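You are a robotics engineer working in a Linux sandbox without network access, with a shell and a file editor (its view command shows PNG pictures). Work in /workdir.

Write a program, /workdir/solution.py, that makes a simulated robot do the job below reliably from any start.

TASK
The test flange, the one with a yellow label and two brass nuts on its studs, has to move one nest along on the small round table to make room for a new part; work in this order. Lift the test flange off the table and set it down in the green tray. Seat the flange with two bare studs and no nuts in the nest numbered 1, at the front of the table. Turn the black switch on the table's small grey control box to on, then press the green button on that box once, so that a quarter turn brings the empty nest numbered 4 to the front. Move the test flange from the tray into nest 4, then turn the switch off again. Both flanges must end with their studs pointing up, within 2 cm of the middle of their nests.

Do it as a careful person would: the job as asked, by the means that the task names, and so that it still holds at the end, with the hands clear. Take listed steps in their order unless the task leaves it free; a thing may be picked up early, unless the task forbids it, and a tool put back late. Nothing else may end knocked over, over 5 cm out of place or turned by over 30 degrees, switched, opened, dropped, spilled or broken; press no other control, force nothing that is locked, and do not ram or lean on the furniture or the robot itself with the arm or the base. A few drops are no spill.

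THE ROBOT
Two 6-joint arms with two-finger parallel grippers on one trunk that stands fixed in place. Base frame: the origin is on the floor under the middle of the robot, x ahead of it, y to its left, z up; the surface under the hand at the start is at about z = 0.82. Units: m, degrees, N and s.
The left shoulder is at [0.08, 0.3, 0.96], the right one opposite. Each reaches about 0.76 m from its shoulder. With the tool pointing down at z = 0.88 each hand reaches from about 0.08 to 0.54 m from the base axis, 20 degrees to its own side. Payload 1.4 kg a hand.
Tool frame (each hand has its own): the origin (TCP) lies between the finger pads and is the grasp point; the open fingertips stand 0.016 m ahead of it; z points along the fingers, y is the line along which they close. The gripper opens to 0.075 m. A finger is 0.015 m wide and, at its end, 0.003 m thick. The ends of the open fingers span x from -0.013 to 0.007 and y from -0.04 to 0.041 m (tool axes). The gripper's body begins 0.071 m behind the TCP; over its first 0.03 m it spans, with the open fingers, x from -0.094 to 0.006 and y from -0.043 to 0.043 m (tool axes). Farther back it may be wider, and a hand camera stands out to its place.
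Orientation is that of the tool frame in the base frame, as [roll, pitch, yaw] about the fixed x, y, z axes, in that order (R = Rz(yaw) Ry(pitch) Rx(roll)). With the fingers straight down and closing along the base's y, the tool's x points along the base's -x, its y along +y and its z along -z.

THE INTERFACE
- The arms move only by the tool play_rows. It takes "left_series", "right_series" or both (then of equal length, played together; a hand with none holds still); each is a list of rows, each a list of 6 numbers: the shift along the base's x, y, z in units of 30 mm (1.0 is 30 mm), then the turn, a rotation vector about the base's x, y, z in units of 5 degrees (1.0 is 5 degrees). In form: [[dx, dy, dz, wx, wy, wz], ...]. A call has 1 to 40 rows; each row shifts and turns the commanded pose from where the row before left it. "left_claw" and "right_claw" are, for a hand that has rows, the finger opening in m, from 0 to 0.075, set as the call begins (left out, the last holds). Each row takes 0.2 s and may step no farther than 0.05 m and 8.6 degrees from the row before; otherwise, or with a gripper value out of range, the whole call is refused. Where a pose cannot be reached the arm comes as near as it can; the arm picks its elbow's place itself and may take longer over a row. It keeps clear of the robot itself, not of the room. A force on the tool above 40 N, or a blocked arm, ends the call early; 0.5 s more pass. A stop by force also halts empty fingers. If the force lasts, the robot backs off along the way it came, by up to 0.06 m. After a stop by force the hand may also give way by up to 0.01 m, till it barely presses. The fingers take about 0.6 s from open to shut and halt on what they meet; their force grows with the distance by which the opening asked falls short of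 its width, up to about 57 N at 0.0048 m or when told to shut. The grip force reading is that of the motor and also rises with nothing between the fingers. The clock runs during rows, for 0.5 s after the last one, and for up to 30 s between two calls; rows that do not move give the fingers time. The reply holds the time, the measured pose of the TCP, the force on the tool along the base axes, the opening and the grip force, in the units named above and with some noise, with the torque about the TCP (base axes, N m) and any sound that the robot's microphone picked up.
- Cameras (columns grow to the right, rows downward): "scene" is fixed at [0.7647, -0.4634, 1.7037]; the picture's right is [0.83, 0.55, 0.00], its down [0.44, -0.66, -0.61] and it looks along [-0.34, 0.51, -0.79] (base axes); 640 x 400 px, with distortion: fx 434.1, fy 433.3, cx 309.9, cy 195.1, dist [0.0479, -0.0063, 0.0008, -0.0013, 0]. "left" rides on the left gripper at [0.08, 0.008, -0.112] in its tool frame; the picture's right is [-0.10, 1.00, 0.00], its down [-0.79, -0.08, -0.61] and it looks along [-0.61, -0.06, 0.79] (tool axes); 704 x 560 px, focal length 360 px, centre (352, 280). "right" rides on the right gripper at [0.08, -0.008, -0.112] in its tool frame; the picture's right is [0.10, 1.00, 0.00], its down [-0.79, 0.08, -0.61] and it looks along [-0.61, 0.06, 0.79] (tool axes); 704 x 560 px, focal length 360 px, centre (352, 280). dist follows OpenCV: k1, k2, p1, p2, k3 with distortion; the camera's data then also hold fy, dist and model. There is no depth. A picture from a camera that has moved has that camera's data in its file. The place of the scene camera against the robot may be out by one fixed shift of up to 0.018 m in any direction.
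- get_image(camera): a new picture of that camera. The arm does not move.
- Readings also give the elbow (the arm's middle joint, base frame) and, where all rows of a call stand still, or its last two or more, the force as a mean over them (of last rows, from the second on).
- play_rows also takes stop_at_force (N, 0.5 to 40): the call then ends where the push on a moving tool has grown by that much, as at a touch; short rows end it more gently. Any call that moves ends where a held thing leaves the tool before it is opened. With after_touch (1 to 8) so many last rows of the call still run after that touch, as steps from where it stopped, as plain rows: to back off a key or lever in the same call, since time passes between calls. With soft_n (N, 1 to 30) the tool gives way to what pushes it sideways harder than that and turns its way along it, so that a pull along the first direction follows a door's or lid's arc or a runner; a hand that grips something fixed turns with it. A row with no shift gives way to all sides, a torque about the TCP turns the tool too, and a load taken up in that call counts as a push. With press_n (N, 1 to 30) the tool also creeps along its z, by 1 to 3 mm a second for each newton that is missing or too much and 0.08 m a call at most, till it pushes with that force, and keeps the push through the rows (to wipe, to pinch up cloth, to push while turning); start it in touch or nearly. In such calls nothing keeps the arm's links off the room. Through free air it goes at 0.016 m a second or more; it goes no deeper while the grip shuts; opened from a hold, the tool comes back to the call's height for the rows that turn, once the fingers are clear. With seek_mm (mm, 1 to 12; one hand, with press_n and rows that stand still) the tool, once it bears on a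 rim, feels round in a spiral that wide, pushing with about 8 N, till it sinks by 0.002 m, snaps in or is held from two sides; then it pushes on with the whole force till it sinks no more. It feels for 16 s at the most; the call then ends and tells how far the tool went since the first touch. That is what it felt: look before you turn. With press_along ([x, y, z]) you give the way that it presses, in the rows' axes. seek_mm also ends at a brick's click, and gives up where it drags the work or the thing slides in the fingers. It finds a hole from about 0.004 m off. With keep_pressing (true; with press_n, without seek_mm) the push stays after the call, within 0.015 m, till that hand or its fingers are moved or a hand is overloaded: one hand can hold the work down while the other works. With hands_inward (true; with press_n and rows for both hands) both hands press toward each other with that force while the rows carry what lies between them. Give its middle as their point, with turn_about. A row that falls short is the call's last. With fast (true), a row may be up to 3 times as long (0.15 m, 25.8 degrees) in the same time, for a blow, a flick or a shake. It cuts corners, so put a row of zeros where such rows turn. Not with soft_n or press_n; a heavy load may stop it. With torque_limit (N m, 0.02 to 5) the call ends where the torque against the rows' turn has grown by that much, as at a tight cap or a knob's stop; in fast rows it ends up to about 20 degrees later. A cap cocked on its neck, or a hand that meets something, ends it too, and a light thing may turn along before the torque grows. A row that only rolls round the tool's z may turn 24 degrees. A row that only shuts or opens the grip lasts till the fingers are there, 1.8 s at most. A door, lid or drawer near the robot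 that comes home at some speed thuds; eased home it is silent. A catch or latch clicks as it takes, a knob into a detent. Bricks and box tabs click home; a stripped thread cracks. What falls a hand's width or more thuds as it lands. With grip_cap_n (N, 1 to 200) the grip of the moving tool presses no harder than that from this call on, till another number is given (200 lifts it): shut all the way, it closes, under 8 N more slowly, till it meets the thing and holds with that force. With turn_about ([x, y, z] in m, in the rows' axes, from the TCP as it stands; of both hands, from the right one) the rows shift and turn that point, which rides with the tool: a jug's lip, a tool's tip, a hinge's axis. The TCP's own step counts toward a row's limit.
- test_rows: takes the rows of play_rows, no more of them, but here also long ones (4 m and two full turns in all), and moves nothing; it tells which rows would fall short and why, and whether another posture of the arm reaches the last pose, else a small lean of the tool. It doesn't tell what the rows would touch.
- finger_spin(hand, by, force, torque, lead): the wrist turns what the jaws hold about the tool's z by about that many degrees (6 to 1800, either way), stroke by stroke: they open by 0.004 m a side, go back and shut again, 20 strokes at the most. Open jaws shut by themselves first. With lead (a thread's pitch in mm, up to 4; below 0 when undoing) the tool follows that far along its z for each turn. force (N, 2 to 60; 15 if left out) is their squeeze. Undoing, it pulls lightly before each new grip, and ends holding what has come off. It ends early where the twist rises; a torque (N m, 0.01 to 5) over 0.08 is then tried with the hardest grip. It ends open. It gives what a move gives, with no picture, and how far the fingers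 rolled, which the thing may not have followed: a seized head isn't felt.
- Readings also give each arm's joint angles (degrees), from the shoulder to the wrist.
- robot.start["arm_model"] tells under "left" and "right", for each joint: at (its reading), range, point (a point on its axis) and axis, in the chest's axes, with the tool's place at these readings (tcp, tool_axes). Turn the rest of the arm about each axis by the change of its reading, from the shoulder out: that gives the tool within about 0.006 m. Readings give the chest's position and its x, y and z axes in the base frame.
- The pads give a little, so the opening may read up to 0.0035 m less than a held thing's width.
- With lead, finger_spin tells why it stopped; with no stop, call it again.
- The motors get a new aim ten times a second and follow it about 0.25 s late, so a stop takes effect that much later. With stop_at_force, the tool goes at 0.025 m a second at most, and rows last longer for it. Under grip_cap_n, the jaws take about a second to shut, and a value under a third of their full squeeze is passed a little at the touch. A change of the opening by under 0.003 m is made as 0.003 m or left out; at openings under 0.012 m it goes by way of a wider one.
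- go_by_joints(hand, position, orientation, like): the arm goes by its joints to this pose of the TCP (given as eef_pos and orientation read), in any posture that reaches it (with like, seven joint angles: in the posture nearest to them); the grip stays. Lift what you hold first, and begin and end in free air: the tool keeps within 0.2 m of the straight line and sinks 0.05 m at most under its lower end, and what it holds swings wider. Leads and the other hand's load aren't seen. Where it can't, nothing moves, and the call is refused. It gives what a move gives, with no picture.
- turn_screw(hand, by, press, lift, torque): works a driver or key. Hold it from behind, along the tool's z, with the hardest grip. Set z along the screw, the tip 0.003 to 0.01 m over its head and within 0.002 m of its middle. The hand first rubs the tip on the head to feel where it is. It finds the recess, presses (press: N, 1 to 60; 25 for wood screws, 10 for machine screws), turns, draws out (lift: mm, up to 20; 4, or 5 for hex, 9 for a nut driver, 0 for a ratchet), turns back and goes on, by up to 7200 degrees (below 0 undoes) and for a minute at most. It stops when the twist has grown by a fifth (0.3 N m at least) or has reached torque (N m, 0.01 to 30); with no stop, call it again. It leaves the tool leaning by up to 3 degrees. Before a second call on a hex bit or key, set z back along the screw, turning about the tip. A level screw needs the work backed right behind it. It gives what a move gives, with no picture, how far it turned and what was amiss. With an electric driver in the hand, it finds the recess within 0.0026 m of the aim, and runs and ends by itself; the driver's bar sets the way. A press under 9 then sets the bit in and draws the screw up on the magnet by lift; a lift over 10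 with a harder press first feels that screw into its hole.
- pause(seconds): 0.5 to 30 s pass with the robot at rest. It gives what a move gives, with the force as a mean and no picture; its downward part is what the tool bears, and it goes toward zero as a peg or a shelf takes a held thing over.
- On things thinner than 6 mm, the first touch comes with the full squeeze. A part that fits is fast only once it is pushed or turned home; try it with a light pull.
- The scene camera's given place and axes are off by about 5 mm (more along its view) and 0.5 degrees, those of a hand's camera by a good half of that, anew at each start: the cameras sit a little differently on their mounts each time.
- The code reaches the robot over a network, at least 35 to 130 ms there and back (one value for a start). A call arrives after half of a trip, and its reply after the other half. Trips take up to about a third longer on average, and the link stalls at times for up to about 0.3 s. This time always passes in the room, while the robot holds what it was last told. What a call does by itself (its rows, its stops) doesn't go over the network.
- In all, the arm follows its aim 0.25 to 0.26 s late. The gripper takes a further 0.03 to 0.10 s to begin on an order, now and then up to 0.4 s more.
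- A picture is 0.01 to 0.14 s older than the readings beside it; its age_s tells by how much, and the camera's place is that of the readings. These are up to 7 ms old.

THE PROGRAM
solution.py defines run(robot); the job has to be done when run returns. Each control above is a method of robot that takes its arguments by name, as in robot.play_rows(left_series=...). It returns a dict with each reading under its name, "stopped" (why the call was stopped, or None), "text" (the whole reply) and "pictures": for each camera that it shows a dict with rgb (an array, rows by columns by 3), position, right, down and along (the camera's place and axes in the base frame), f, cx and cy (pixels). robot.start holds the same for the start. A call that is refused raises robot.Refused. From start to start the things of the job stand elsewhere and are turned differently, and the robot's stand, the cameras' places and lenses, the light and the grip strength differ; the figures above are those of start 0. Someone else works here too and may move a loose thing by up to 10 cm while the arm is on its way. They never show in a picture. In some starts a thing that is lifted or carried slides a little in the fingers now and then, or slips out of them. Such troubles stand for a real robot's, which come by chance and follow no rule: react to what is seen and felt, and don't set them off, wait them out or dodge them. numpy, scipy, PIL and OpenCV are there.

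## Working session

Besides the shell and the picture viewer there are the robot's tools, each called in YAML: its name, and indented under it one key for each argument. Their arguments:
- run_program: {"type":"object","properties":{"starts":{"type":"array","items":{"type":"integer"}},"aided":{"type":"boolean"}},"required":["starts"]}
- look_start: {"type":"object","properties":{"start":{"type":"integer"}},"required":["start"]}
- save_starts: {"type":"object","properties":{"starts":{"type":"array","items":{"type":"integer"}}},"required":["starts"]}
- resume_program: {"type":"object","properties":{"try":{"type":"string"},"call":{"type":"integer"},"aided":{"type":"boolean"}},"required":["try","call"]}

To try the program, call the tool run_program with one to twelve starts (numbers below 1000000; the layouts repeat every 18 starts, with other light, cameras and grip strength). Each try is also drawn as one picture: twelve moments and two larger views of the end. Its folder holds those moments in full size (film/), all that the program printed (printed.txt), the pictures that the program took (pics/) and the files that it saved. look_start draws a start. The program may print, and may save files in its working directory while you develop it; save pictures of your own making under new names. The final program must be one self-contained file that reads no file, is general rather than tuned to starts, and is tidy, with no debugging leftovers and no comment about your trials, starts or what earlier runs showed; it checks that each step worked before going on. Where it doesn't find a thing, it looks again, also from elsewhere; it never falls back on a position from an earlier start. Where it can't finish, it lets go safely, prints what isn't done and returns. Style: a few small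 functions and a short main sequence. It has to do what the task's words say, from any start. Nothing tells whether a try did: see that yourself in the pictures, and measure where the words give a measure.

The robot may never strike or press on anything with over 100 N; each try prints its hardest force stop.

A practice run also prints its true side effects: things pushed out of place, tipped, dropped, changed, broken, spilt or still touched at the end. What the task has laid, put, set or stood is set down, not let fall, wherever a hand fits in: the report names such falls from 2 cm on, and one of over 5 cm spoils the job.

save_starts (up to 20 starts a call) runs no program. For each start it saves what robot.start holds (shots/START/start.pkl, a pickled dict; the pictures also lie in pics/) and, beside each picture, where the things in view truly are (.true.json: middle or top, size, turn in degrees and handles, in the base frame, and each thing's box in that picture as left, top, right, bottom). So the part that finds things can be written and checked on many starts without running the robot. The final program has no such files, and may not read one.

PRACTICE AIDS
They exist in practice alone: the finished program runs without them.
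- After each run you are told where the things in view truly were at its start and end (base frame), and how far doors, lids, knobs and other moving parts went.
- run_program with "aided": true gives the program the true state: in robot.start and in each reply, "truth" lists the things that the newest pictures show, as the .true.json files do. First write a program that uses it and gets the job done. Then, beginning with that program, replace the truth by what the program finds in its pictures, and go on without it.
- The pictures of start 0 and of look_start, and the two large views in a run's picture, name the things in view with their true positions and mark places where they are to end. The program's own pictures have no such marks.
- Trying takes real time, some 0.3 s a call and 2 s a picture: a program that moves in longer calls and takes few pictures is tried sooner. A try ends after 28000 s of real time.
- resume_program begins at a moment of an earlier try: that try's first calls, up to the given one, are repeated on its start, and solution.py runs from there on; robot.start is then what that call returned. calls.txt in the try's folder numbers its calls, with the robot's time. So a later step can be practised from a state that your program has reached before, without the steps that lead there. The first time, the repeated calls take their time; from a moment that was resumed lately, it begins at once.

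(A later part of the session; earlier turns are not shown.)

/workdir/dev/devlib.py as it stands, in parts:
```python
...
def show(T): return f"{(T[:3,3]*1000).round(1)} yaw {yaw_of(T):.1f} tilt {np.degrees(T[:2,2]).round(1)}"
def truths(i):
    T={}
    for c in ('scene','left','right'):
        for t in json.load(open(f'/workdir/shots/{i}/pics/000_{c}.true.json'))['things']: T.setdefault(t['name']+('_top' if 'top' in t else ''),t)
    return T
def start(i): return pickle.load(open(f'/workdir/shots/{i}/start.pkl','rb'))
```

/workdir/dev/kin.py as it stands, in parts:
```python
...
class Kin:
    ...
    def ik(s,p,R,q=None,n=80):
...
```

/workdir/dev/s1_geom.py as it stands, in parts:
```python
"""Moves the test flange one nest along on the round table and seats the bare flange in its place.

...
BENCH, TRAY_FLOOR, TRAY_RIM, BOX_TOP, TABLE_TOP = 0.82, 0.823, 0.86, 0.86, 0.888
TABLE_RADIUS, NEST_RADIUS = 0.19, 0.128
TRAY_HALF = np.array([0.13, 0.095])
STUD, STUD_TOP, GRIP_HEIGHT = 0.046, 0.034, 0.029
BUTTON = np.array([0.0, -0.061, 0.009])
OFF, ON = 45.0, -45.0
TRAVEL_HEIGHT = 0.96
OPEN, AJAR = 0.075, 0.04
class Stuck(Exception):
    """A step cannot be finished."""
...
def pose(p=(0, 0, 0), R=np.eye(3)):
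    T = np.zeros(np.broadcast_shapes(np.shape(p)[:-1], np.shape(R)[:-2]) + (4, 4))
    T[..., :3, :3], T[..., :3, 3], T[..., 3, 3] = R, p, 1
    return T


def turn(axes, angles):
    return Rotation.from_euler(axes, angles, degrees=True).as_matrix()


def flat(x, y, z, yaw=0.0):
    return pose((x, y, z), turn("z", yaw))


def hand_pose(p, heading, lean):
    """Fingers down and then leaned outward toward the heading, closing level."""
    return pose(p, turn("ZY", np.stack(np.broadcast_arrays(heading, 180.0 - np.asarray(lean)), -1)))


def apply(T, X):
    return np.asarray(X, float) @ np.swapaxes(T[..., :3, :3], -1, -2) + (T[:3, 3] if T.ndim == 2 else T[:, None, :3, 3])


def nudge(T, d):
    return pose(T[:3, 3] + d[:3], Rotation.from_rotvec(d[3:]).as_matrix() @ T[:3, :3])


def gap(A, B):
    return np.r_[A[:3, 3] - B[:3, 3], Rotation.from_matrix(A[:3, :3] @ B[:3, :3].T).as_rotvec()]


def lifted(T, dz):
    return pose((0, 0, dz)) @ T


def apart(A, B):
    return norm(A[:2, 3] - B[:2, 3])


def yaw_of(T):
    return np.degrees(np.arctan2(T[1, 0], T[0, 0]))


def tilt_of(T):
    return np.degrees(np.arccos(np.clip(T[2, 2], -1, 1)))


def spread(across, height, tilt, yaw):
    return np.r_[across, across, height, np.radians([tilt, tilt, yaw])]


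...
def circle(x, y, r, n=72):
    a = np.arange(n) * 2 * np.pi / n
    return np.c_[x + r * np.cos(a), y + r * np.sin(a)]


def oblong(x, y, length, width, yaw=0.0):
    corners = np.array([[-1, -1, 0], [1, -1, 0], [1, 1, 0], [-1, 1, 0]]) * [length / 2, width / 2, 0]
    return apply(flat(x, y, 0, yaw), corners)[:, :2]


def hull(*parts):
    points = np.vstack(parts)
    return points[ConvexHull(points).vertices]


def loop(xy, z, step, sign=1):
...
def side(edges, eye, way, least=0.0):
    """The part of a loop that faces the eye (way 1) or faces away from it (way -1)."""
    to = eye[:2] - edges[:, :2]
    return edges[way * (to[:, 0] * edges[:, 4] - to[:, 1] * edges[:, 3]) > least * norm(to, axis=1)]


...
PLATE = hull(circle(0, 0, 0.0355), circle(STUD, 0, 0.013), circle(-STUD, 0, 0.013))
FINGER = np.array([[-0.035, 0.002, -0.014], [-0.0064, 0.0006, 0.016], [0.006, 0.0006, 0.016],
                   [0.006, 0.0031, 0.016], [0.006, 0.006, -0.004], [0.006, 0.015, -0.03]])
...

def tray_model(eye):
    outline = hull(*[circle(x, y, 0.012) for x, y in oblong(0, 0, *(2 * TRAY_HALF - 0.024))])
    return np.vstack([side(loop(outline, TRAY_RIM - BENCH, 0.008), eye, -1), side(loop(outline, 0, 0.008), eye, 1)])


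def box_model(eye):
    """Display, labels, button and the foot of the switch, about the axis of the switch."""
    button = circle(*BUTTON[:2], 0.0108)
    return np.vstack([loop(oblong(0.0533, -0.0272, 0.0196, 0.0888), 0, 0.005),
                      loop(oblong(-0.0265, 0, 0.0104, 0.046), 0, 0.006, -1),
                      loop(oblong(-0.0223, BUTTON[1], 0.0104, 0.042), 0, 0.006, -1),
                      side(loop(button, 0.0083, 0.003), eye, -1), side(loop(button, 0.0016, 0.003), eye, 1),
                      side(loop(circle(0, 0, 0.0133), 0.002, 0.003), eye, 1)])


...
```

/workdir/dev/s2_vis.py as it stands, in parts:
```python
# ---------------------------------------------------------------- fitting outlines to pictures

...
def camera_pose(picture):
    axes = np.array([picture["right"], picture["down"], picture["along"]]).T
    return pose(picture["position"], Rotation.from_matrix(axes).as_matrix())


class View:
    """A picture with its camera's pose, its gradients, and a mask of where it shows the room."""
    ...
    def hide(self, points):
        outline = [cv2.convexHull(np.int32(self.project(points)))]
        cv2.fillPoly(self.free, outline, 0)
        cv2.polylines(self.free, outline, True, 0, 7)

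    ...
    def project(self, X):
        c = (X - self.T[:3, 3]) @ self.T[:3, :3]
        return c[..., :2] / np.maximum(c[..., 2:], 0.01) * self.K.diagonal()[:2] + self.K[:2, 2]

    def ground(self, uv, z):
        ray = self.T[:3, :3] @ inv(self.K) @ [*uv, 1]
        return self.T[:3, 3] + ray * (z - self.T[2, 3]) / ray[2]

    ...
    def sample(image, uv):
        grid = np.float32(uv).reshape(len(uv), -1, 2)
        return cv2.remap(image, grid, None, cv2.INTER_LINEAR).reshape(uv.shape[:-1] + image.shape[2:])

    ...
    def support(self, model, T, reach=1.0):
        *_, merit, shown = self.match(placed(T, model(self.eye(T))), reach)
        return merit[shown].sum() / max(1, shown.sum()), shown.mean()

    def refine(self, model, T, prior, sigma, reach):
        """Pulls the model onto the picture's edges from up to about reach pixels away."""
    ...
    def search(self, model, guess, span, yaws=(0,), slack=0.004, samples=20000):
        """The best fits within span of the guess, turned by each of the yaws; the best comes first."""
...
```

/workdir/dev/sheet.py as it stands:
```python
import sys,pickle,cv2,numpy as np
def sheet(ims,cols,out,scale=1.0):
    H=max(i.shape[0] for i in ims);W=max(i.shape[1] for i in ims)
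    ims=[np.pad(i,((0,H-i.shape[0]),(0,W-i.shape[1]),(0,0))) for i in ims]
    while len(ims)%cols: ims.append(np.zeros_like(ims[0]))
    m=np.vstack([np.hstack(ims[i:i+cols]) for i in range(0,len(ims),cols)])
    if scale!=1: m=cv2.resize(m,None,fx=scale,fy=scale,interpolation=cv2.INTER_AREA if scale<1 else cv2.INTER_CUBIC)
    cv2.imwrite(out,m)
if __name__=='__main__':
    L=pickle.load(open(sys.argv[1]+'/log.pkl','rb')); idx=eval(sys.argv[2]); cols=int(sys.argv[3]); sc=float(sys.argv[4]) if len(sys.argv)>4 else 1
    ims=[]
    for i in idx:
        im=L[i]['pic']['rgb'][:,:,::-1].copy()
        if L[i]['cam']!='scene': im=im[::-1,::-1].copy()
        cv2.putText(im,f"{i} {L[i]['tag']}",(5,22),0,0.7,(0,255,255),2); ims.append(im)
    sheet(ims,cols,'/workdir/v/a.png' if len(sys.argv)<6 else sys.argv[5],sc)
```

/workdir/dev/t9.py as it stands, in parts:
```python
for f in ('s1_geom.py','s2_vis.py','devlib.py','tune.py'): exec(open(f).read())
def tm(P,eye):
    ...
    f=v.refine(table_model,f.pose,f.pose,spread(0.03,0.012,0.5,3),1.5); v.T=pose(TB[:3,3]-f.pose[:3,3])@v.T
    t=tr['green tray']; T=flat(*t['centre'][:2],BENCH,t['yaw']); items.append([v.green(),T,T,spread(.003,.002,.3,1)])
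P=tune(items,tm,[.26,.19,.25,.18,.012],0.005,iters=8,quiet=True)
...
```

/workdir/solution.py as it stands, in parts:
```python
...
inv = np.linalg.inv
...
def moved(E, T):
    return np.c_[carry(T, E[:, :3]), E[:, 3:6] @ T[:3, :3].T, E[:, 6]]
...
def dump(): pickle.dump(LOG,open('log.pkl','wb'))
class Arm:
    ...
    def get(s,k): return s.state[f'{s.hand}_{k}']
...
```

```bash
cd /workdir/dev; python3 - <<'EOF'
s=open('s1_geom.py').read()
old=s[s.index("def tray_model"):s.index("def box_model")]
new='''def tray_model(eye):
    rim, foot = (hull(*[circle(x, y, 0.014) for x, y in oblong(0, 0, *(2 * TRAY_HALF - less))]) for less in (0.029, 0.037))
    return np.vstack([side(loop(rim, TRAY_RIM - BENCH, 0.008), eye, -1), side(loop(foot, 0, 0.008), eye, 1)])


'''
open('s1_geom.py','w').write(s.replace(old,new))
EOF
cat > s3_arm.py <<'EOF'
# ---------------------------------------------------------------- one arm

GIVE = (1 / 80, 1 / 80, 1 / 10, 1 / 10, 1 / 10)  # rad per N m, from the shoulder's pitch to the tool's roll
FINGER_HULL = np.vstack([FINGER, [[0.007, 0.034, -0.058], [-0.075, 0.002, -0.058], [-0.075, 0.034, -0.058]]])
BODY_HULL = np.array(list(product((0.007, -0.094), (-0.075, 0.075), (-0.058, -0.085))))


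class Arm:
    """Poses are those of the fingers in the room: the pose that the motors read, times self.bias."""

    def __init__(self, robot, hand):
        self.robot, self.hand, self.state = robot, hand, robot.start
        self.bias, self.load = np.eye(4), None
        self.aim = self.target = self.read()
        model = robot.start["arm_model"][hand]
        points = np.array(model["point"]) + robot.start["chest position"]
        axis = np.array(model["axis"][5])
        wrist = points[5] + (points[6] - points[5]) @ axis * axis
        self.base = np.r_[points[0, :2], points[1, 2]]
        self.links = [norm(b - a) for a, b in zip([self.base, *points[[1, 3, 4]]], [*points[[1, 3, 4]], wrist])]
        self.wrist = np.array(model["tool_axes"]) @ (wrist - model["tcp"] - robot.start["chest position"])
        picture = robot.start["pictures"][hand]
        self.mount = inv(self.read()) @ camera_pose(picture)
        fingers = View(picture, self.mount).refine(fingers_model, np.eye(4), np.eye(4), spread(0.003, 0.003, 0.3, 0.3), 9)
        self.lens = inv(fingers.pose) @ self.mount if fingers.support > 0.5 else self.mount

    def reading(self, name):
        return self.state[f"{self.hand}_{name}"]

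    def read(self):
        return pose(self.reading("eef_pos"), turn("xyz", self.reading("orientation")))

    def tool(self):
        return self.read() @ self.bias

    def holds(self):
        return self.reading("opening") > 0.003

    def bearing(self, p):
        return np.degrees(np.arctan2(p[..., 1] - self.base[1], p[..., 0] - self.base[0]))

    def posture(self, T):
        """For stacked poses: whether the arm reaches them with room to spare, and its joints' places and axes."""
        T = T @ inv(self.bias)
        offset, upper, fore, hand = self.links
        wrist, z = apply(T, [self.wrist])[:, 0], T[:, :3, 2]
        out = (wrist - self.base) * [1, 1, 0]
        out /= norm(out, axis=1)[:, None]
        across = np.cross([0, 0, 1], out)
        aside = (z * across).sum(1)
        link = (z - aside[:, None] * across) / np.sqrt(1 - aside ** 2 + 1e-9)[:, None]
        shoulder, knuckle = self.base + offset * out, wrist - hand * link
        u, h = ((knuckle - shoulder) * out).sum(1), knuckle[:, 2] - shoulder[:, 2]
        bend = np.arccos(((u ** 2 + h ** 2 - upper ** 2 - fore ** 2) / (2 * upper * fore)).clip(-1, 1))
        rise = np.arctan2(u, h) - np.arctan2(fore * np.sin(bend), upper + fore * np.cos(bend))
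        elbow = shoulder + upper * (np.sin(rise)[:, None] * out + np.cos(rise)[:, None] * [0, 0, 1])
        pitch = np.degrees(np.pi - np.arctan2((link * out).sum(1), -link[:, 2]) - rise - bend) - 13.75
        swing = np.cross(across, link)
        reached = ((np.abs(np.degrees(bend) - 85) < 71) & (np.abs(pitch) < 83) & (np.abs(aside) < 0.9)
                   & ((swing * T[:, :3, 0]).sum(1) > -0.2) & (u > 0.03))
        return reached, [(shoulder, across), (elbow, across), (knuckle, across), (wrist, swing), (wrist, z)]

    def reaches(self, T):
        return self.posture(T[None])[0][0]

    def raised(self, T, height):
        """The pose raised to at least that height, and drawn back as far as the arm's reach asks."""
        back = np.r_[self.base[:2] - T[:2, 3], 0]
        for distance in np.arange(0, 0.1, 0.004):
            U = pose(distance * back / norm(back)) @ lifted(T, max(0.0, height - T[2, 3]))
            if self.reaches(U):
                return U
        return lifted(T, max(0.0, height - T[2, 3]))

    def aim_for(self, T):
        """The pose to command so that the joints give way to T under the load (upward force, point on the tool)."""
        aim = T @ inv(self.bias)
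        if self.load:
            force, point = self.load
            for give, (pivot, axis) in reversed(list(zip(GIVE, self.posture(T[None])[1]))):
                torque = np.cross(apply(T, point) - pivot[0], [0, 0, force]) @ axis[0]
                aim = pose(pivot[0], Rotation.from_rotvec(-give * torque * axis[0]).as_matrix()) @ pose(-pivot[0]) @ aim
        return aim

    def play(self, aims, step=0.03, claw=None, rest=0):
        """Runs the commanded pose through the aims; false if the move ended early."""
        rows = []
        for aim in aims:
            d = gap(aim, self.aim)
            n = int(np.ceil(max(norm(d[:3]) / step, norm(d[3:]) / (3.5 * step), 1e-9)))
            rows += [list(np.r_[d[:3] / 0.03, np.degrees(d[3:]) / 5] / n)] * n
            self.aim = aim
        rows += [[0.0] * 6] * rest
        grip = {} if claw is None else {f"{self.hand}_claw": claw}
        for first in range(0, len(rows), 40):
            self.state = self.robot.play_rows(**{f"{self.hand}_series": rows[first:first + 40]}, **grip)
            if self.state["stopped"] or norm(gap(self.read(), self.aim)[:3]) > 0.03 and not self.load and first + 40 >= len(rows):
                self.recover()
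                return False
        return True

    def recover(self):
        """After a move that ended early, commands a known pose a little above the hand."""
        if not self.holds():
            self.load = None
        self.target = self.raised(self.tool(), self.tool()[2, 3] + 0.015)
        self.aim = self.aim_for(self.target)
        angles = Rotation.from_matrix(self.aim[:3, :3]).as_euler("xyz", degrees=True)
        try:
            self.state = self.robot.go_by_joints(hand=self.hand, position=list(self.aim[:3, 3]), orientation=list(angles),
                                                 like=self.reading("joint angles"))
        except self.robot.Refused:
            self.target = self.tool()
            self.aim = self.aim_for(self.target)

    def move(self, *targets, **how):
        self.target = targets[-1]
        return self.play([self.aim_for(T) for T in targets], **how)

    def travel(self, T, **how):
        """Goes to T by way of the travel height, unless it is close by."""
        near = norm(gap(T, self.target) * [1, 1, 0, 0.15, 0.15, 0.15]) < 0.025
        return self.move(*([] if near else [self.raised(U, TRAVEL_HEIGHT) for U in (self.target, T)]), T, **how)

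    def settle(self, tolerance=0.0012):
        """Takes out what friction has left between the hand and its target."""
        for _ in range(5):
            d = gap(self.target @ inv(self.bias), self.read())
            if norm(d[:3]) < tolerance:
                break
            if norm(gap(nudge(self.aim, d), self.aim_for(self.target))[:3]) > 0.025 or not self.play([nudge(self.aim, d)]):
                return False
        return True

    def fingers(self, opening):
        return self.play([], claw=opening, rest=3)

    def look(self):
        picture = self.robot.get_image(camera=self.hand)["pictures"][self.hand]
        view = View(picture, self.lens)
        for k in (1, -1):
            view.hide((FINGER_HULL + [0, self.reading("opening") / 2, 0]) * [1, k, 1])
        view.hide(BODY_HULL)
        view.T = camera_pose(picture) @ inv(self.mount) @ self.bias @ self.lens
        return view

    def correct(self, view, seen, true):
        """Sets the bias so that a landmark appears where it truly is."""
        change = true @ inv(seen)
        view.T, self.target = change @ view.T, change @ self.target
        self.bias = inv(self.read()) @ change @ self.tool()

    def vantage(self, p, distance, height, lean, swing=0.0):
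        """A pose from which the hand's camera sees the point p."""
        heading = self.bearing(p) + swing
        spot = np.r_[p[:2] - distance * turn("z", heading)[:2, 0], height]
        poses = hand_pose(spot, heading, np.arange(lean, 60, 2.0))
        return self.raised(poses[self.posture(poses)[0].argmax()], height)

    def park(self):
        self.travel(hand_pose([0.33, 1.1 * self.base[1], 1.02], 0, 25))


EOF
cat > s4_cell.py <<'EOF'
# ---------------------------------------------------------------- the work cell: where things are

@dataclass
class Flange:
    name: str
    nuts: bool
    weight: float
    pose: np.ndarray = None

    @property
    def model(self):
        return partial(flange_model, nuts=self.nuts)


def outside(T, half, points):
    """How far the points lie outside an upright oblong block; negative within it."""
    q = np.abs((points[..., :2] - T[:2, 3]) @ T[:2, :2]) - half
    return norm(q.clip(0), axis=-1) + q.max(-1).clip(None, 0)


def first_good(fits, least):
    return next((fit.pose for fit in fits if fit.support > least and fit.shown > 0.4), None)


class Cell:
    def __init__(self, robot):
        self.robot = robot
        self.arms = [Arm(robot, "left"), Arm(robot, "right")]
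        self.test, self.bare = Flange("test flange", True, 2.3), Flange("bare flange", False, 2.1)
        self.table = self.tray = self.box = None
        self.scene_shift = np.eye(4)

    def scene(self, picture=None):
        picture = picture or self.robot.get_image(camera="scene")["pictures"]["scene"]
        return View(picture, self.scene_shift @ camera_pose(picture))

    def arm_for(self, T):
        return min(self.arms, key=lambda arm: norm(arm.base[:2] - T[:2, 3]))

    def nest(self, quarters=0):
        """The nest that stands so many quarter turns on from the front, as the pose of a flange in it."""
        return self.table @ flat(0, 0, 0, 90 * quarters) @ flat(-NEST_RADIUS, 0, 0, 90)

    def floor_at(self, T):
        if apart(T, self.table) < TABLE_RADIUS and T[2, 3] > TRAY_RIM:
            return TABLE_TOP
        return TRAY_FLOOR if self.tray is not None and outside(self.tray, TRAY_HALF, T[:3, 3]) < 0 else BENCH

    def align(self, arm, view):
        """Corrects the arm's bias on the round table; false if the table does not show."""
        seen = first_good(view.search(table_model, self.table, spread(0.015, 0.012, 2, 3), slack=0.005, samples=4000), 0.4)
        if seen is None:
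            seen = first_good(view.search(table_model, self.table, spread(0.05, 0.04, 6, 7), slack=0.007), 0.4)
        if seen is not None:
            arm.correct(view, seen, self.table)
        return seen is not None

    def find_table(self):
        """Finds the round table and brings all three cameras into line with it."""
        views = (self.scene(picture) for picture in (self.robot.start["pictures"]["scene"], None))
        for view in views:
            rough = first_good(view.search(table_model, flat(0.75, 0, TABLE_TOP), spread(0.25, 0.001, 0.3, 6), (-12, 0, 12), 0.007, 50000), 0.35)
            if rough is not None:
                break
            for arm in self.arms:
                arm.park()
        else:
            raise Stuck("the round table is not to be seen")
        rough = view.refine(table_model, rough, rough, spread(0.03, 0.012, 0.5, 3), 1.5).pose
        sights = [self.sight_table(arm, flat(*rough[:2, 3], TABLE_TOP, yaw_of(rough))) for arm in self.arms]
        levelled = []
        for arm, (view, seen) in zip(self.arms, sights):
            pivot = apply(arm.tool(), arm.wrist)
            levelled.append(pivot + turn("z", yaw_of(rough)) @ seen[:3, :3].T @ (seen[:3, 3] - pivot))
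        self.table = flat(*np.mean(levelled, 0)[:2], TABLE_TOP, yaw_of(rough))
        self.scene_shift = pose(self.table[:3, 3] - rough[:3, 3])
        for arm, (view, seen) in zip(self.arms, sights):
            arm.correct(view, seen, self.table)
        return [view for view, _ in sights]

    def sight_table(self, arm, guess):
        for distance, height in ((0.34, 1.02), (0.30, 1.05), (0.38, 1.0)):
            arm.travel(arm.vantage(guess[:3, 3], distance, height, 30), rest=1)
            view = arm.look()
            seen = first_good(view.search(table_model, guess, spread(0.055, 0.045, 6, 7), slack=0.007, samples=50000), 0.45)
            if seen is not None:
                return view, seen
        raise Stuck(f"the {arm.hand} hand does not see the round table")

    def views(self, arm, near):
        """Ever new views of a place: from the scene camera with the arms away, then from the arm's camera."""
        for each in self.arms:
            each.park()
        yield self.scene()
        for distance, swing in ((0.10, 0), (0.16, 30), (0.16, -30), (0.02, 0)):
            arm.travel(arm.vantage(near[:3, 3], distance, near[2, 3] + 0.18, 10, swing), rest=1)
            yield arm.look()

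    def spot_tray(self, view, guess=None):
        view = view.green()
        if guess is not None:
            fits = view.search(tray_model, guess, spread(0.015, 0.006, 1, 4), slack=0.004, samples=2000)
            return first_good(fits, 0.4)
        green = view.colour[..., 1] - np.maximum(view.colour[..., 0], view.colour[..., 2]) > 0.15
        count, _, stats, middles = cv2.connectedComponentsWithStats(np.uint8(green))
        if count < 2:
            return None
        x, y, _ = view.ground(middles[1 + stats[1:, cv2.CC_STAT_AREA].argmax()], BENCH + 0.015)
        return first_good(view.search(tray_model, flat(x, y, BENCH), spread(0.07, 0.003, 0.5, 5), range(0, 180, 10), 0.007, 30000), 0.35)

    def spot_box(self, view, guess=None):
        if guess is not None:
            return first_good(view.search(box_model, guess, spread(0.025, 0.015, 3, 4), slack=0.003, samples=8000), 0.45)
        fits = view.search(box_model, flat(0.6, -0.2, BOX_TOP), spread(0.25, 0.003, 0.5, 7), (-14, 0, 14), 0.004, 60000)
        colours = [view.sample(view.colour, view.project(apply(fit.pose, [BUTTON])))[0] for fit in fits]
        return first_good([fit for fit, (r, g, b) in zip(fits, colours) if g > max(r, b) + 0.1], 0.4)

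    def is_flange(self, view, flange, fit):
        """Whether a fit lies where this flange can lie, and has brass nuts or none as it should."""
        T = fit.pose
        if abs(T[2, 3] - self.floor_at(T)) > 0.02 or apply(inv(self.table), T[:3, 3])[0] > 0.02:
            return False
        eye = view.eye(T)
        nuts = np.vstack([side(loop(circle(x, 0, 0.008), z, 0.004), eye, 1) for x in (STUD, -STUD) for z in (0.009, 0.012)])
        around = loop(PLATE * 1.2, 0, 0.01)
        warmth = [np.median(view.sample(view.colour, view.project(apply(T, e[:, :3]))) @ [1, 0, -1]) for e in (nuts, around)]
        return (warmth[0] - warmth[1] > 0.2) == flange.nuts

    def spot_flange(self, view, flange, guess):
        """The flange close to where it is thought to be."""
        fits = view.search(flange.model, guess, spread(0.02, 0.01, 2.5, 8), slack=0.003, samples=6000)
        return first_good([fit for fit in fits if self.is_flange(view, flange, fit)], 0.42)

    def seek_flange(self, view, flange, near, within):
        """The flange anywhere within that distance, turned any way, on the bench, in the tray or on the round table."""
        fits = []
        for z in (BENCH, TABLE_TOP):
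            fits += view.search(flange.model, flat(*near[:2, 3], z), spread(within, 0.004, 1.5, 6), range(0, 180, 12), 0.004, int(2e6 * within ** 2))
        fits.sort(key=lambda fit: -fit.support * fit.shown)
        return first_good([fit for fit in fits if self.is_flange(view, flange, fit)], 0.42)

    def find(self, what, spot, near, first_views):
        """Tries spot on the views at hand and then on new ones."""
        for views in (first_views, self.views(self.arm_for(near), near)):
            for view in views:
                found = spot(view)
                if found is not None:
                    return found
        raise Stuck(f"the {what} is not to be seen")

    def survey(self):
        views = self.find_table() + [self.scene(self.robot.start["pictures"]["scene"])]
        front, bench = self.nest(), self.table @ flat(-0.32, 0, BENCH - TABLE_TOP)
        self.tray = self.find("green tray", self.spot_tray, bench @ flat(0, 0.2, 0), views[2:])
        self.box = self.find("control box", self.spot_box, bench @ flat(0.1, -0.2, 0), views[:0:-1])
        self.test.pose = self.find(self.test.name, partial(self.seek_flange, flange=self.test, near=front, within=0.1), front, views)
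        self.bare.pose = self.find(self.bare.name, partial(self.seek_flange, flange=self.bare, near=bench, within=0.22), bench, views[:0:-1])

    def room(self, points, flange):
        """How far each row of points keeps from the furniture and from the flange that is not being moved."""
        other = self.bare if flange is self.test else self.test
        tray, z = outside(self.tray, TRAY_HALF, points), points[..., 2]
        blocks = [(np.abs(tray + 0.003) - 0.003, TRAY_RIM), (tray, TRAY_FLOOR),
                  (norm(points[..., :2] - self.table[:2, 3], axis=-1) - TABLE_RADIUS, TABLE_TOP),
                  (outside(self.box @ flat(0.012, -0.025, 0), [0.056, 0.066], points), BOX_TOP + 0.025),
                  (outside(other.pose, [0.055, 0.03], points), other.pose[2, 3] + STUD_TOP),
                  (points[..., 0] - 0.13, 1.0)]
        return np.min([z - BENCH] + [np.maximum(away - 0.01, z - top) for away, top in blocks], axis=(0, -1))


# ---------------------------------------------------------------- choosing grips and places

HAND = np.array([[0.006, k * y, z] for k in (1, -1) for y, z in ((0.024, 0.016), (0.026, 0), (0.032, -0.015), (0.04, -0.03), (0.054, -0.058), (0.05, -0.085))]
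                + [[x, 0, -0.121] for x in (0.03, 0.045, 0.06, 0.072)]
                + [[x, y, z] for x, z in ((0.088, -0.108), (0.1, -0.124), (0.072, -0.121)) for y in (-0.02, 0.02)])


def hand_costs(cell, arm, flange, poses):
    """Infinite where the hand cannot be; else the higher, the tighter and the more askew it is."""
    costs = np.full(len(poses), np.inf)
    reached = arm.posture(poses)[0]
    T = poses[reached]
    room = cell.room(apply(T, HAND), flange)
    askew = np.abs(T[:, :3, 1] @ [0, 0, 1]) + np.abs(np.sin(np.arctan2(-T[:, 0, 1], T[:, 1, 1]) - np.radians(arm.bearing(T[:, :3, 3]))))
    costs[reached] = np.where(room > 0.002, (0.011 - room).clip(0) / 0.003 + 2 * askew, np.inf)
    return costs


def rocked(T, angle):
    """The flange stood on one long side by that angle, which lifts the hand's camera clear."""
    return lifted(T, 0.0355 * abs(np.sin(np.radians(angle)))) @ pose(R=turn("x", angle))


def nest_places(cell):
    options = list(product((0, 180), (0, 6, -6, 15, -15, 30, -30, 50, -50, 70, -70), (0, 5, -5, 10, -10)))
    poses = [rocked(cell.nest() @ flat(0, 0, 0, half + yaw), rock) for half, yaw, rock in options]
    return np.array(poses), np.array([abs(yaw) / 2 + abs(rock) / 2 for _, yaw, rock in options])


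def tray_places(cell):
    shifts = np.array(list(product(np.arange(-0.075, 0.08, 0.0125), np.arange(-0.0375, 0.04, 0.0125), [TRAY_FLOOR - BENCH])))
    poses, costs = [], []
    for yaw, rock in product(range(0, 360, 10), (0, 5, -5, 10, -10, 15, -15)):
        T = flat(*cell.tray[:2, 3], BENCH, yaw_of(cell.tray)) @ pose(shifts) @ rocked(flat(0, 0, 0, yaw), rock)
        rim = apply(T, np.c_[PLATE, np.zeros(len(PLATE))][::4])
        margin = np.minimum(-outside(cell.tray, TRAY_HALF - 0.005, rim), norm(rim[..., :2] - cell.table[:2, 3], axis=-1) - TABLE_RADIUS).min(1)
        poses.append(T[margin > 0.012])
        costs.append(((0.03 - margin).clip(0) / 0.005 + norm(shifts, axis=1) / 0.1 + abs(rock) / 4)[margin > 0.012])
    return np.concatenate(poses), np.concatenate(costs)


def best_place(cell, arm, flange, held, places):
    """The cost and the pose of the hand for setting down a flange that it holds at the pose held."""
    poses = places[0] @ inv(held)
    costs = places[1] + hand_costs(cell, arm, flange, poses)
    return costs.min(), poses[costs.argmin()]


def best_grip(cell, arm, flange):
    """A pose of the hand on one of the studs with which it can also reach the front nest."""
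    T = flange.pose
    end, swing, lean = np.array(list(product((STUD, -STUD), range(-70, 71, 7), range(30, 74, 2)))).T
    local = hand_pose(np.c_[end, 0 * end, 0 * end + GRIP_HEIGHT], arm.bearing(T[:3, 3]) - yaw_of(T) + swing, lean)
    costs = hand_costs(cell, arm, flange, T @ local) + lean / 5
    best, least, places = None, np.inf, nest_places(cell)
    for i in np.argsort(costs):
        if costs[i] >= least:
            break
        total = costs[i] + min(60, best_place(cell, arm, flange, inv(local[i]), places)[0])
        if total < least:
            best, least = T @ local[i], total
    if best is None:
        raise Stuck(f"the {flange.name} lies out of the hand's reach")
    return best


EOF
cat > s5_task.py <<'EOF'
# ---------------------------------------------------------------- moving a flange

def hover_over(arm, T):
    return arm.raised(T, T[2, 3] + 0.045)


def look_for(cell, arm, flange):
    """Updates the flange's pose from where the hand is, or else from elsewhere; true if it had not moved."""
    view, before = arm.look(), flange.pose
    if before[2, 3] > TRAY_RIM:
        cell.align(arm, view)
    seen = cell.spot_flange(view, flange, before)
    if seen is None:
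        seek = partial(cell.seek_flange, flange=flange, near=before, within=0.16)
        flange.pose = cell.find(flange.name, seek, before, [view])
        return False
    flange.pose = seen
    return apart(seen, before) < 0.012


def pick_up(cell, arm, flange):
    """Lifts the flange by a stud and gives its pose in the hand, or None if that did not work."""
    arm.travel(hover_over(arm, best_grip(cell, arm, flange)), claw=AJAR, rest=1)
    if not look_for(cell, arm, flange):
        return None
    grip = best_grip(cell, arm, flange)
    if not (arm.travel(hover_over(arm, grip)) and arm.move(grip, step=0.012) and arm.settle()):
        return None
    arm.fingers(0.0)
    if not arm.holds():
        let_go(arm)
        return None
    held = inv(grip) @ flange.pose
    arm.load = (-flange.weight, apply(held, [0, 0, 0.006]))
    arm.move(grip, arm.raised(grip, max(TRAVEL_HEIGHT, grip[2, 3] + 0.04)), step=0.015)
    return held


def let_go(arm):
    arm.load = None
    arm.fingers(AJAR)
    arm.move(hover_over(arm, arm.target), step=0.015, rest=1)


def check_tray(cell, view):
    seen = cell.spot_tray(view, cell.tray)
    if seen is None:
        seen = cell.spot_tray(cell.scene())
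    if seen is not None:
        cell.tray = seen


def set_down(cell, arm, flange, held, places):
    """Carries the flange to the best of the places, looks again from above it, and eases it down."""
    place = None
    for _ in range(4):
        cost, new = best_place(cell, arm, flange, held, places(cell))
        if not np.isfinite(cost):
            raise Stuck(f"the hand finds no way to set down the {flange.name}")
        close = place is not None and apart(new @ held, place @ held) < 0.025
        place = new
        if close or not arm.holds():
            break
        arm.travel(arm.raised(place, max(TRAVEL_HEIGHT - 0.02, place[2, 3] + 0.04)), step=0.02, rest=2)
        view = arm.look()
        if places is nest_places:
            cell.align(arm, view)
        else:
            check_tray(cell, view)
        fit = view.search(flange.model, arm.tool() @ held, spread(0.006, 0.008, 6, 8), slack=0.002, samples=6000)[0]
        if fit.support > 0.4 and arm.holds():
            held = inv(arm.tool()) @ fit.pose
    if arm.holds():
        arm.move(hover_over(arm, place), lifted(place, 0.008), step=0.012)
        arm.settle(0.003)
    if arm.holds():
        arm.move(place, step=0.01)
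        arm.load = None
        arm.move(lifted(place, -0.003), step=0.012)
    where = arm.tool() @ held
    flange.pose = flat(*where[:2, 3], cell.floor_at(where), yaw_of(where))
    let_go(arm)


def in_tray(cell, flange, strict):
    rim = apply(flange.pose, np.c_[PLATE, np.zeros(len(PLATE))])
    return outside(cell.tray, TRAY_HALF, rim).max() < 0.003 and tilt_of(flange.pose) < 8


def in_nest(cell, flange, strict):
    askew = abs((yaw_of(flange.pose) - yaw_of(cell.nest()) + 90) % 180 - 90)
    return apart(flange.pose, cell.nest()) < (0.006 if strict else 0.014) and (askew < 10 or not strict)


def transfer(cell, arm, flange, places, arrived):
    """Moves the flange until the hand's camera shows it in its place."""
    tries = 0
    for _ in range(14):
        held = pick_up(cell, arm, flange)
        if held is None:
            continue
        set_down(cell, arm, flange, held, places)
        tries += 1
        look_for(cell, arm, flange)
        if arrived(cell, flange, strict=tries < 3):
            return arm.park()
    raise Stuck(f"the {flange.name} does not get to its place")


# ---------------------------------------------------------------- the control box

def switch_angle(view, box):
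    """Where the blade of the switch points, in degrees from the box's own ahead."""
    angles = np.arange(-75, 76, 3.0)
    return angles[np.argmax([view.support(blade_model, box @ flat(0, 0, 0, angle), 1.5)[0] for angle in angles])]


def look_at_box(cell, arm):
    for distance, swing in ((0.05, 0), (0.09, 15), (0.09, -15)):
        arm.travel(arm.vantage(apply(cell.box, BUTTON / 3), distance, BOX_TOP + 0.1, 30, swing), claw=OPEN, rest=1)
        view = arm.look()
        seen = cell.spot_box(view, cell.box)
        if seen is not None:
            cell.box = seen
            return switch_angle(view, seen)
    raise Stuck("the hand does not see the control box")


def hover_at_box(cell, arm, local, claw):
    """Brings the hand over a pose given in the box's frame and finds the box again from there."""
    arm.travel(hover_over(arm, cell.box @ local), claw=claw, rest=1)
    seen = cell.spot_box(arm.look(), cell.box)
    if seen is not None:
        cell.box = seen
    return seen is not None


def least_lean(arm, poses_at):
    for lean in range(26, 56, 2):
        if arm.posture(np.array([lifted(T, 0.015) for T in poses_at(lean)]))[0].all():
            return lean
    raise Stuck("the control box is out of reach")


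def set_switch(cell, goal):
    """Takes the blade of the switch between the fingers and swings the hand about its axis."""
    arm = cell.arm_for(cell.box)
    for _ in range(4):
        angle = look_at_box(cell, arm)
        if abs(angle - goal) < 10:
            return
        angles = np.linspace(angle, goal + 4 * np.sign(goal), 13)

        def arc(lean):
            return [flat(0, 0, 0, a) @ hand_pose([-0.003, 0, 0.026], 0, lean) for a in angles]

        path = arc(least_lean(arm, lambda lean: [cell.box @ T for T in arc(lean)]))
        if hover_at_box(cell, arm, path[0], 0.03) and arm.move(cell.box @ path[0], step=0.012) and arm.settle():
            arm.fingers(0.0)
            if arm.holds():
                arm.move(*[cell.box @ T for T in path[1:]], step=0.025, rest=1)
            arm.fingers(0.03)
        arm.move(hover_over(arm, arm.target), step=0.015)
    raise Stuck("the switch does not turn")


def press_button(cell, arm, force):
    """Presses the button once with the tips of the shut fingers; false if the hand did not get there."""
    tip, heading = np.array([0.005, 0, 0.016]), arm.bearing(cell.box[:3, 3]) - yaw_of(cell.box)

    def on_button(lean):
        return hand_pose(BUTTON, heading, lean) @ pose(-tip)

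    local = on_button(least_lean(arm, lambda lean: [cell.box @ on_button(lean)]) + 4)
    if not (hover_at_box(cell, arm, local, 0.0) and arm.move(lifted(cell.box @ local, 0.005), step=0.012) and arm.settle()):
        return False
    arm.move(cell.box @ local, step=0.005)
    arm.load = (force, tip)
    arm.move(lifted(cell.box @ local, -0.004), step=0.012, rest=1)
    arm.load = None
    arm.move(cell.box @ local, hover_over(arm, cell.box @ local), step=0.02)
    return True


def quarters_turned(cell, arm):
    """Watches the table until it rests with the bare flange in the front nest (0) or one nest on (1)."""
    for distance, height in ((0.33, 1.02), (0.33, 1.02), (0.30, 1.05), (0.36, 1.0), (0.30, 1.05)):
        arm.travel(arm.vantage(cell.table[:3, 3], distance, height, 30), rest=10)
        view = arm.look()
        if cell.align(arm, view):
            if view.support(ring_model, cell.nest(), 1.5)[0] > 0.3:
                return 1
            if cell.spot_flange(view, cell.bare, cell.nest()) is not None:
                return 0
    raise Stuck("it is not to be seen whether the round table has turned")


def index_table(cell):
    arm = cell.arm_for(cell.box)
    watcher, = (each for each in cell.arms if each is not arm)
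    for force in (5, 8, 11):
        if press_button(cell, arm, force) and quarters_turned(cell, watcher) == 1:
            cell.bare.pose = cell.nest(1)
            return arm.park()
    raise Stuck("the round table does not turn")


# ---------------------------------------------------------------- the job

def run(robot):
    cell = Cell(robot)
    steps = [
        ("find the things", cell.survey),
        ("test flange into the tray", lambda: transfer(cell, cell.arm_for(cell.tray), cell.test, tray_places, in_tray)),
        ("bare flange into nest 1", lambda: transfer(cell, cell.arm_for(cell.bare.pose), cell.bare, nest_places, in_nest)),
        ("switch on", lambda: set_switch(cell, ON)),
        ("quarter turn", lambda: index_table(cell)),
        ("test flange into nest 4", lambda: transfer(cell, cell.arm_for(cell.tray), cell.test, nest_places, in_nest)),
        ("switch off", lambda: set_switch(cell, OFF)),
    ]
    for done, (_, step) in enumerate(steps):
        try:
            step()
        except Stuck as why:
            print(f"Stopped: {why}. Not done: {', '.join(name for name, _ in steps[done:])}.")
            break
    for arm in cell.arms:
        arm.park()
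EOF
cat > shim.py <<'EOF'


# ======== practice-only logging ========
import pickle as _pk, traceback as _tb, sys as _sys, time as _time
np.set_printoptions(suppress=True, linewidth=250)
_LOG=[]; _FITS=[]; _T=[0.0]; _N=[0]
def _show(T): return 'None' if T is None else f"{(T[:3,3]*1000).round(1)} yaw {yaw_of(T):.1f} tilt {np.degrees(T[:2,2]).round(1)}"
def _who():
    f=_sys._getframe(2); names=[]
    while f and len(names)<3:
        n=f.f_code.co_name
        if n not in ('play','w','<lambda>','run','_run','<genexpr>','look','scene') and not n.startswith('_'): names.append(n)
        f=f.f_back
    return '<'.join(names)
class _Robot:
    def __init__(s,r): s._r=r; s.start=r.start; s.Refused=r.Refused; _LOG.append(('start',{},r.start,''))
    def __getattr__(s,name):
        def w(**kw):
            who=_who()
            try: r=getattr(s._r,name)(**kw)
            except s._r.Refused as e:
                print('REFUSED',name,e); _LOG.append((name,kw,str(e),who)); raise
            _LOG.append((name,kw,r,who)); _T[0]=r.get('time_s',_T[0]); _N[0]+=1
            if name=='get_image': print(f"#{len(_LOG)-1} picture {kw['camera']} {who}")
            elif name!='play_rows': print(f"#{len(_LOG)-1} {name} {who}",r['stopped'])
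            return r
        return w
_play=Arm.play
def _wplay(s,aims,**kw):
    who=_who(); ok=_play(s,aims,**kw); L=s.state
    extra=[l for l in L['text'].split('\n') if not l.startswith(('left_','right_','chest','time_s','left joints allow','right joints allow'))]
    e=gap(s.tool(),s.target); T=s.target
    print(f"#{len(_LOG)-1} {s.hand[0]} t={L['time_s']:.0f} {who} to={(T[:3,3]*1000).round().astype(int)} h={np.degrees(np.arctan2(-T[0,1],T[1,1])):.0f} l={180-tilt_of(T):.0f} err={(e[:3]*1000).round(1)} {np.degrees(e[3:]).round(1)} op={s.reading('opening')*1000:.1f} {'' if ok else 'EARLY'} {L['stopped'] or ''} {extra or ''}")
    _FITS.append(('play',len(_LOG)-1,s.hand,s.aim.copy(),s.target.copy(),s.bias.copy(),s.load))
    return ok
Arm.play=_wplay
_search=View.search
def _wsearch(s,model,guess,span,*a,**kw):
    r=_search(s,model,guess,span,*a,**kw); name=getattr(model,'__name__',None) or ('test' if model.keywords['nuts'] else 'bare')
    idx=next((i for i in range(len(_LOG)-1,-1,-1) if isinstance(_LOG[i][2],dict) and any(p is s.picture for p in _LOG[i][2].get('pictures',{}).values())),-1)
    print(f"     {name}@{idx} span={span[0]*1000:.0f} {_show(r[0].pose)} moved={(gap(r[0].pose,guess)[:3]*1000).round()} q={np.round([f.support for f in r[:3]],2)} shown={r[0].shown:.2f}")
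    _FITS.append(('fit',idx,name,s.T.copy(),np.packbits(s.free),guess.copy(),span.copy(),[(f.pose,f.support,f.shown) for f in r],s.picture['rgb'].shape))
    return r
View.search=_wsearch
_correct=Arm.correct
def _wcorrect(s,*a):
    _correct(s,*a); print(f"     bias {s.hand} {(s.bias[:3,3]*1000).round(1)} {np.degrees(gap(s.bias,np.eye(4))[3:]).round(1)}")
Arm.correct=_wcorrect
_angle=switch_angle
def switch_angle(*a):
    r=_angle(*a); print('     switch angle',r); return r
_run=run
def run(robot):
    try: _run(_Robot(robot))
    except Exception: print(_tb.format_exc())
    finally: _pk.dump((_LOG,_FITS),open('log.pkl','wb'))
    print('\n'*30)
EOF
cat > build.sh <<'EOF'
#!/bin/bash
cd /workdir/dev; cat s1_geom.py s2_vis.py s3_arm.py s4_cell.py s5_task.py > clean.py
if [ "$1" == clean ]; then cp clean.py ../solution.py; else cat clean.py shim.py $1 > ../solution.py; fi
python3 -c "import ast;ast.parse(open('../solution.py').read())"
EOF
chmod +x build.sh; ./build.sh
cat > t10.py <<'EOF'
for f in ('clean.py','devlib.py'): exec(open(f).read())
import kin
class R: pass
for i in range(18):
    r=R(); r.start=start(i); c=Cell(r); tr=truths(i)
    c.table=flat(*(np.array(tr['round table nest one_top']['top'])+[0.128,0,0])); t=tr['green tray']; c.tray=flat(*t['centre'][:2],BENCH,t['yaw'])
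    c.box=flat(*tr['round table power switch']['pivot']); c.test.pose=flat(*tr['studded test flange']['centre'][:2],TABLE_TOP,90); c.bare.pose=flat(*tr['bare studded flange']['centre'][:2],BENCH,90)
    L,Rr=c.arms; t0=time.time()
    def d(T,a): 
        K=kin.Kin(r.start,a.hand); q,e=K.ik(T[:3,3],T[:3,:3])
        return f"{(T[:3,3]*1000).round().astype(int)} h={np.degrees(np.arctan2(-T[0,1],T[1,1])):.0f} l={180-tilt_of(T):.0f} room={c.room(apply(T[None],HAND),c.test if a is L else c.bare)[0]*1000:.0f} q3={np.degrees(q[2]):.0f}{' BAD' if e>1e-4 else ''}"
    g=best_grip(c,L,c.test); held=inv(g)@c.test.pose; cost,p=best_place(c,L,c.test,held,tray_places(c)); F=p@held
    c.test.pose=flat(*F[:2,3],TRAY_FLOOR,yaw_of(F)); gb=best_grip(c,Rr,c.bare); s=f"{i} G {d(g,L)} | P {cost:.1f} {d(p,L)} | B {d(gb,Rr)}"
    c.bare.pose=c.nest(1); g2=best_grip(c,L,c.test); print(s,'| G2',d(g2,L),round(best_place(c,L,c.test,inv(g2)@c.test.pose,nest_places(c))[0],1),round(time.time()-t0,1))
EOF
python3 t10.py
```

```text
0 G [583  20 917] h=-25 l=34 room=12 q3=33 | P 0.6 [398 280 852] h=-19 l=34 room=12 q3=135 | B [ 391 -209  849] h=15 l=30 room=12 q3=131 | G2 [398 280 852] h=-18 l=34 room=12 q3=135 0.1 0.2
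1 G [688  76 917] h=-23 l=52 room=14 q3=38 | P 0.6 [464 208 852] h=-23 l=52 room=14 q3=137 | B [ 465 -159  849] h=25 l=56 room=15 q3=138 | G2 [464 208 852] h=-19 l=52 room=12 q3=137 0.0 0.4
2 G [663  34 917] h=-20 l=50 room=14 q3=38 | P 0.8 [435 250 852] h=-21 l=50 room=13 q3=143 | B [ 462 -141  849] h=27 l=44 room=13 q3=125 | G2 [435 250 852] h=-21 l=40 room=13 q3=133 0.0 0.3
3 G [663  34 917] h=-20 l=50 room=14 q3=38 | P 0.3 [429 232 852] h=-13 l=50 room=14 q3=145 | B [ 440 -114  849] h=24 l=44 room=13 q3=127 | G2 [429 232 852] h=-10 l=40 room=13 q3=134 0.2 0.3
4 G [611  37 917] h=-22 l=40 room=13 q3=43 | P 0.6 [408 365 852] h=27 l=40 room=13 q3=138 | B [ 421 -160  849] h=20 l=44 room=13 q3=136 | G2 [408 365 852] h=26 l=40 room=13 q3=138 0.0 0.3
5 G [684  69 917] h=-17 l=52 room=14 q3=39 | P 0.1 [446 206 852] h=-11 l=52 room=14 q3=141 | B [ 493 -112  849] h=21 l=56 room=15 q3=127 | G2 [446 206 852] h=-13 l=52 room=14 q3=141 0.0 0.4
6 G [637  74 917] h=-18 l=40 room=13 q3=34 | P 0.1 [446 376 852] h=10 l=40 room=13 q3=130 | B [ 427 -161  849] h=27 l=44 room=13 q3=135 | G2 [446 376 852] h=12 l=40 room=13 q3=130 0.2 0.3
7 G [586  76 917] h=-20 l=30 room=12 q3=37 | P 0.0 [320 205 852] h=-20 l=30 room=12 q3=145 | B [ 419 -120  849] h=25 l=34 room=12 q3=121 | G2 [320 205 852] h=-21 l=30 room=12 q3=145 0.1 0.2
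8 G [615  34 917] h=-22 l=40 room=13 q3=39 | P 0.9 [385 291 852] h=26 l=40 room=13 q3=141 | B [ 365 -136  849] h=28 l=34 room=12 q3=135 | G2 [385 291 852] h=22 l=30 room=12 q3=133 0.1 0.2
9 G [688  70 917] h=-17 l=52 room=14 q3=36 | P 0.2 [387 252 852] h=-7 l=52 room=13 q3=156 | B [ 517 -164  849] h=22 l=56 room=15 q3=126 | G2 [387 252 852] h=-8 l=52 room=14 q3=156 0.1 0.4
10 G [637  65 917] h=-19 l=40 room=13 q3=30 | P 0.2 [407 182 852] h=-24 l=40 room=13 q3=136 | B [ 445 -161  849] h=26 l=44 room=13 q3=130 | G2 [407 182 852] h=-26 l=40 room=13 q3=136 0.0 0.3
11 G [662 -13 917] h=-24 l=56 room=15 q3=42 | P 0.5 [386 245 852] h=-18 l=56 room=13 q3=160 | B [ 509 -161  849] h=15 l=52 room=14 q3=124 | G2 [386 245 852] h=-17 l=56 room=11 q3=160 0.0 0.4
12 G [685  68 917] h=-17 l=52 room=14 q3=38 | P 0.3 [408 210 852] h=-17 l=52 room=14 q3=150 | B [ 468 -122  849] h=22 l=56 room=15 q3=134 | G2 [408 210 852] h=-21 l=52 room=14 q3=150 0.0 0.3
13 G [687  78 917] h=-23 l=52 room=14 q3=40 | P 0.1 [404 371 852] h=13 l=52 room=14 q3=152 | B [ 494 -151  849] h=24 l=56 room=15 q3=130 | G2 [404 371 852] h=12 l=52 room=14 q3=152 0.1 0.4
14 G [723 114 917] h=-19 l=56 room=15 q3=31 | P 0.3 [412 216 852] h=-13 l=56 room=11 q3=153 | B [ 497 -111  849] h=21 l=56 room=15 q3=126 | G2 [412 216 852] h=-13 l=52 room=12 q3=150 0.0 0.4
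15 G [636  18 917] h=-23 l=44 room=13 q3=29 | P 1.3 [438 112 852] h=13 l=44 room=13 q3=117 | B [ 433 -168  849] h=19 l=40 room=13 q3=130 | G2 [438 112 852] h=13 l=44 room=13 q3=118 0.1 0.3
16 G [590  69 917] h=-21 l=30 room=12 q3=29 | P 0.8 [350 201 852] h=-42 l=30 room=12 q3=137 | B [ 421 -156  849] h=28 l=34 room=12 q3=124 | G2 [350 201 852] h=-41 l=30 room=12 q3=137 0.1 0.2
17 G [716  34 917] h=-18 l=62 room=16 q3=33 | P 1.5 [490 234 855] h=-13 l=57 room=17 q3=137 | B [ 487 -120  849] h=21 l=56 room=15 q3=129 | G2 [487 234 852] h=-15 l=52 room=14 q3=133 0.0 0.4
```

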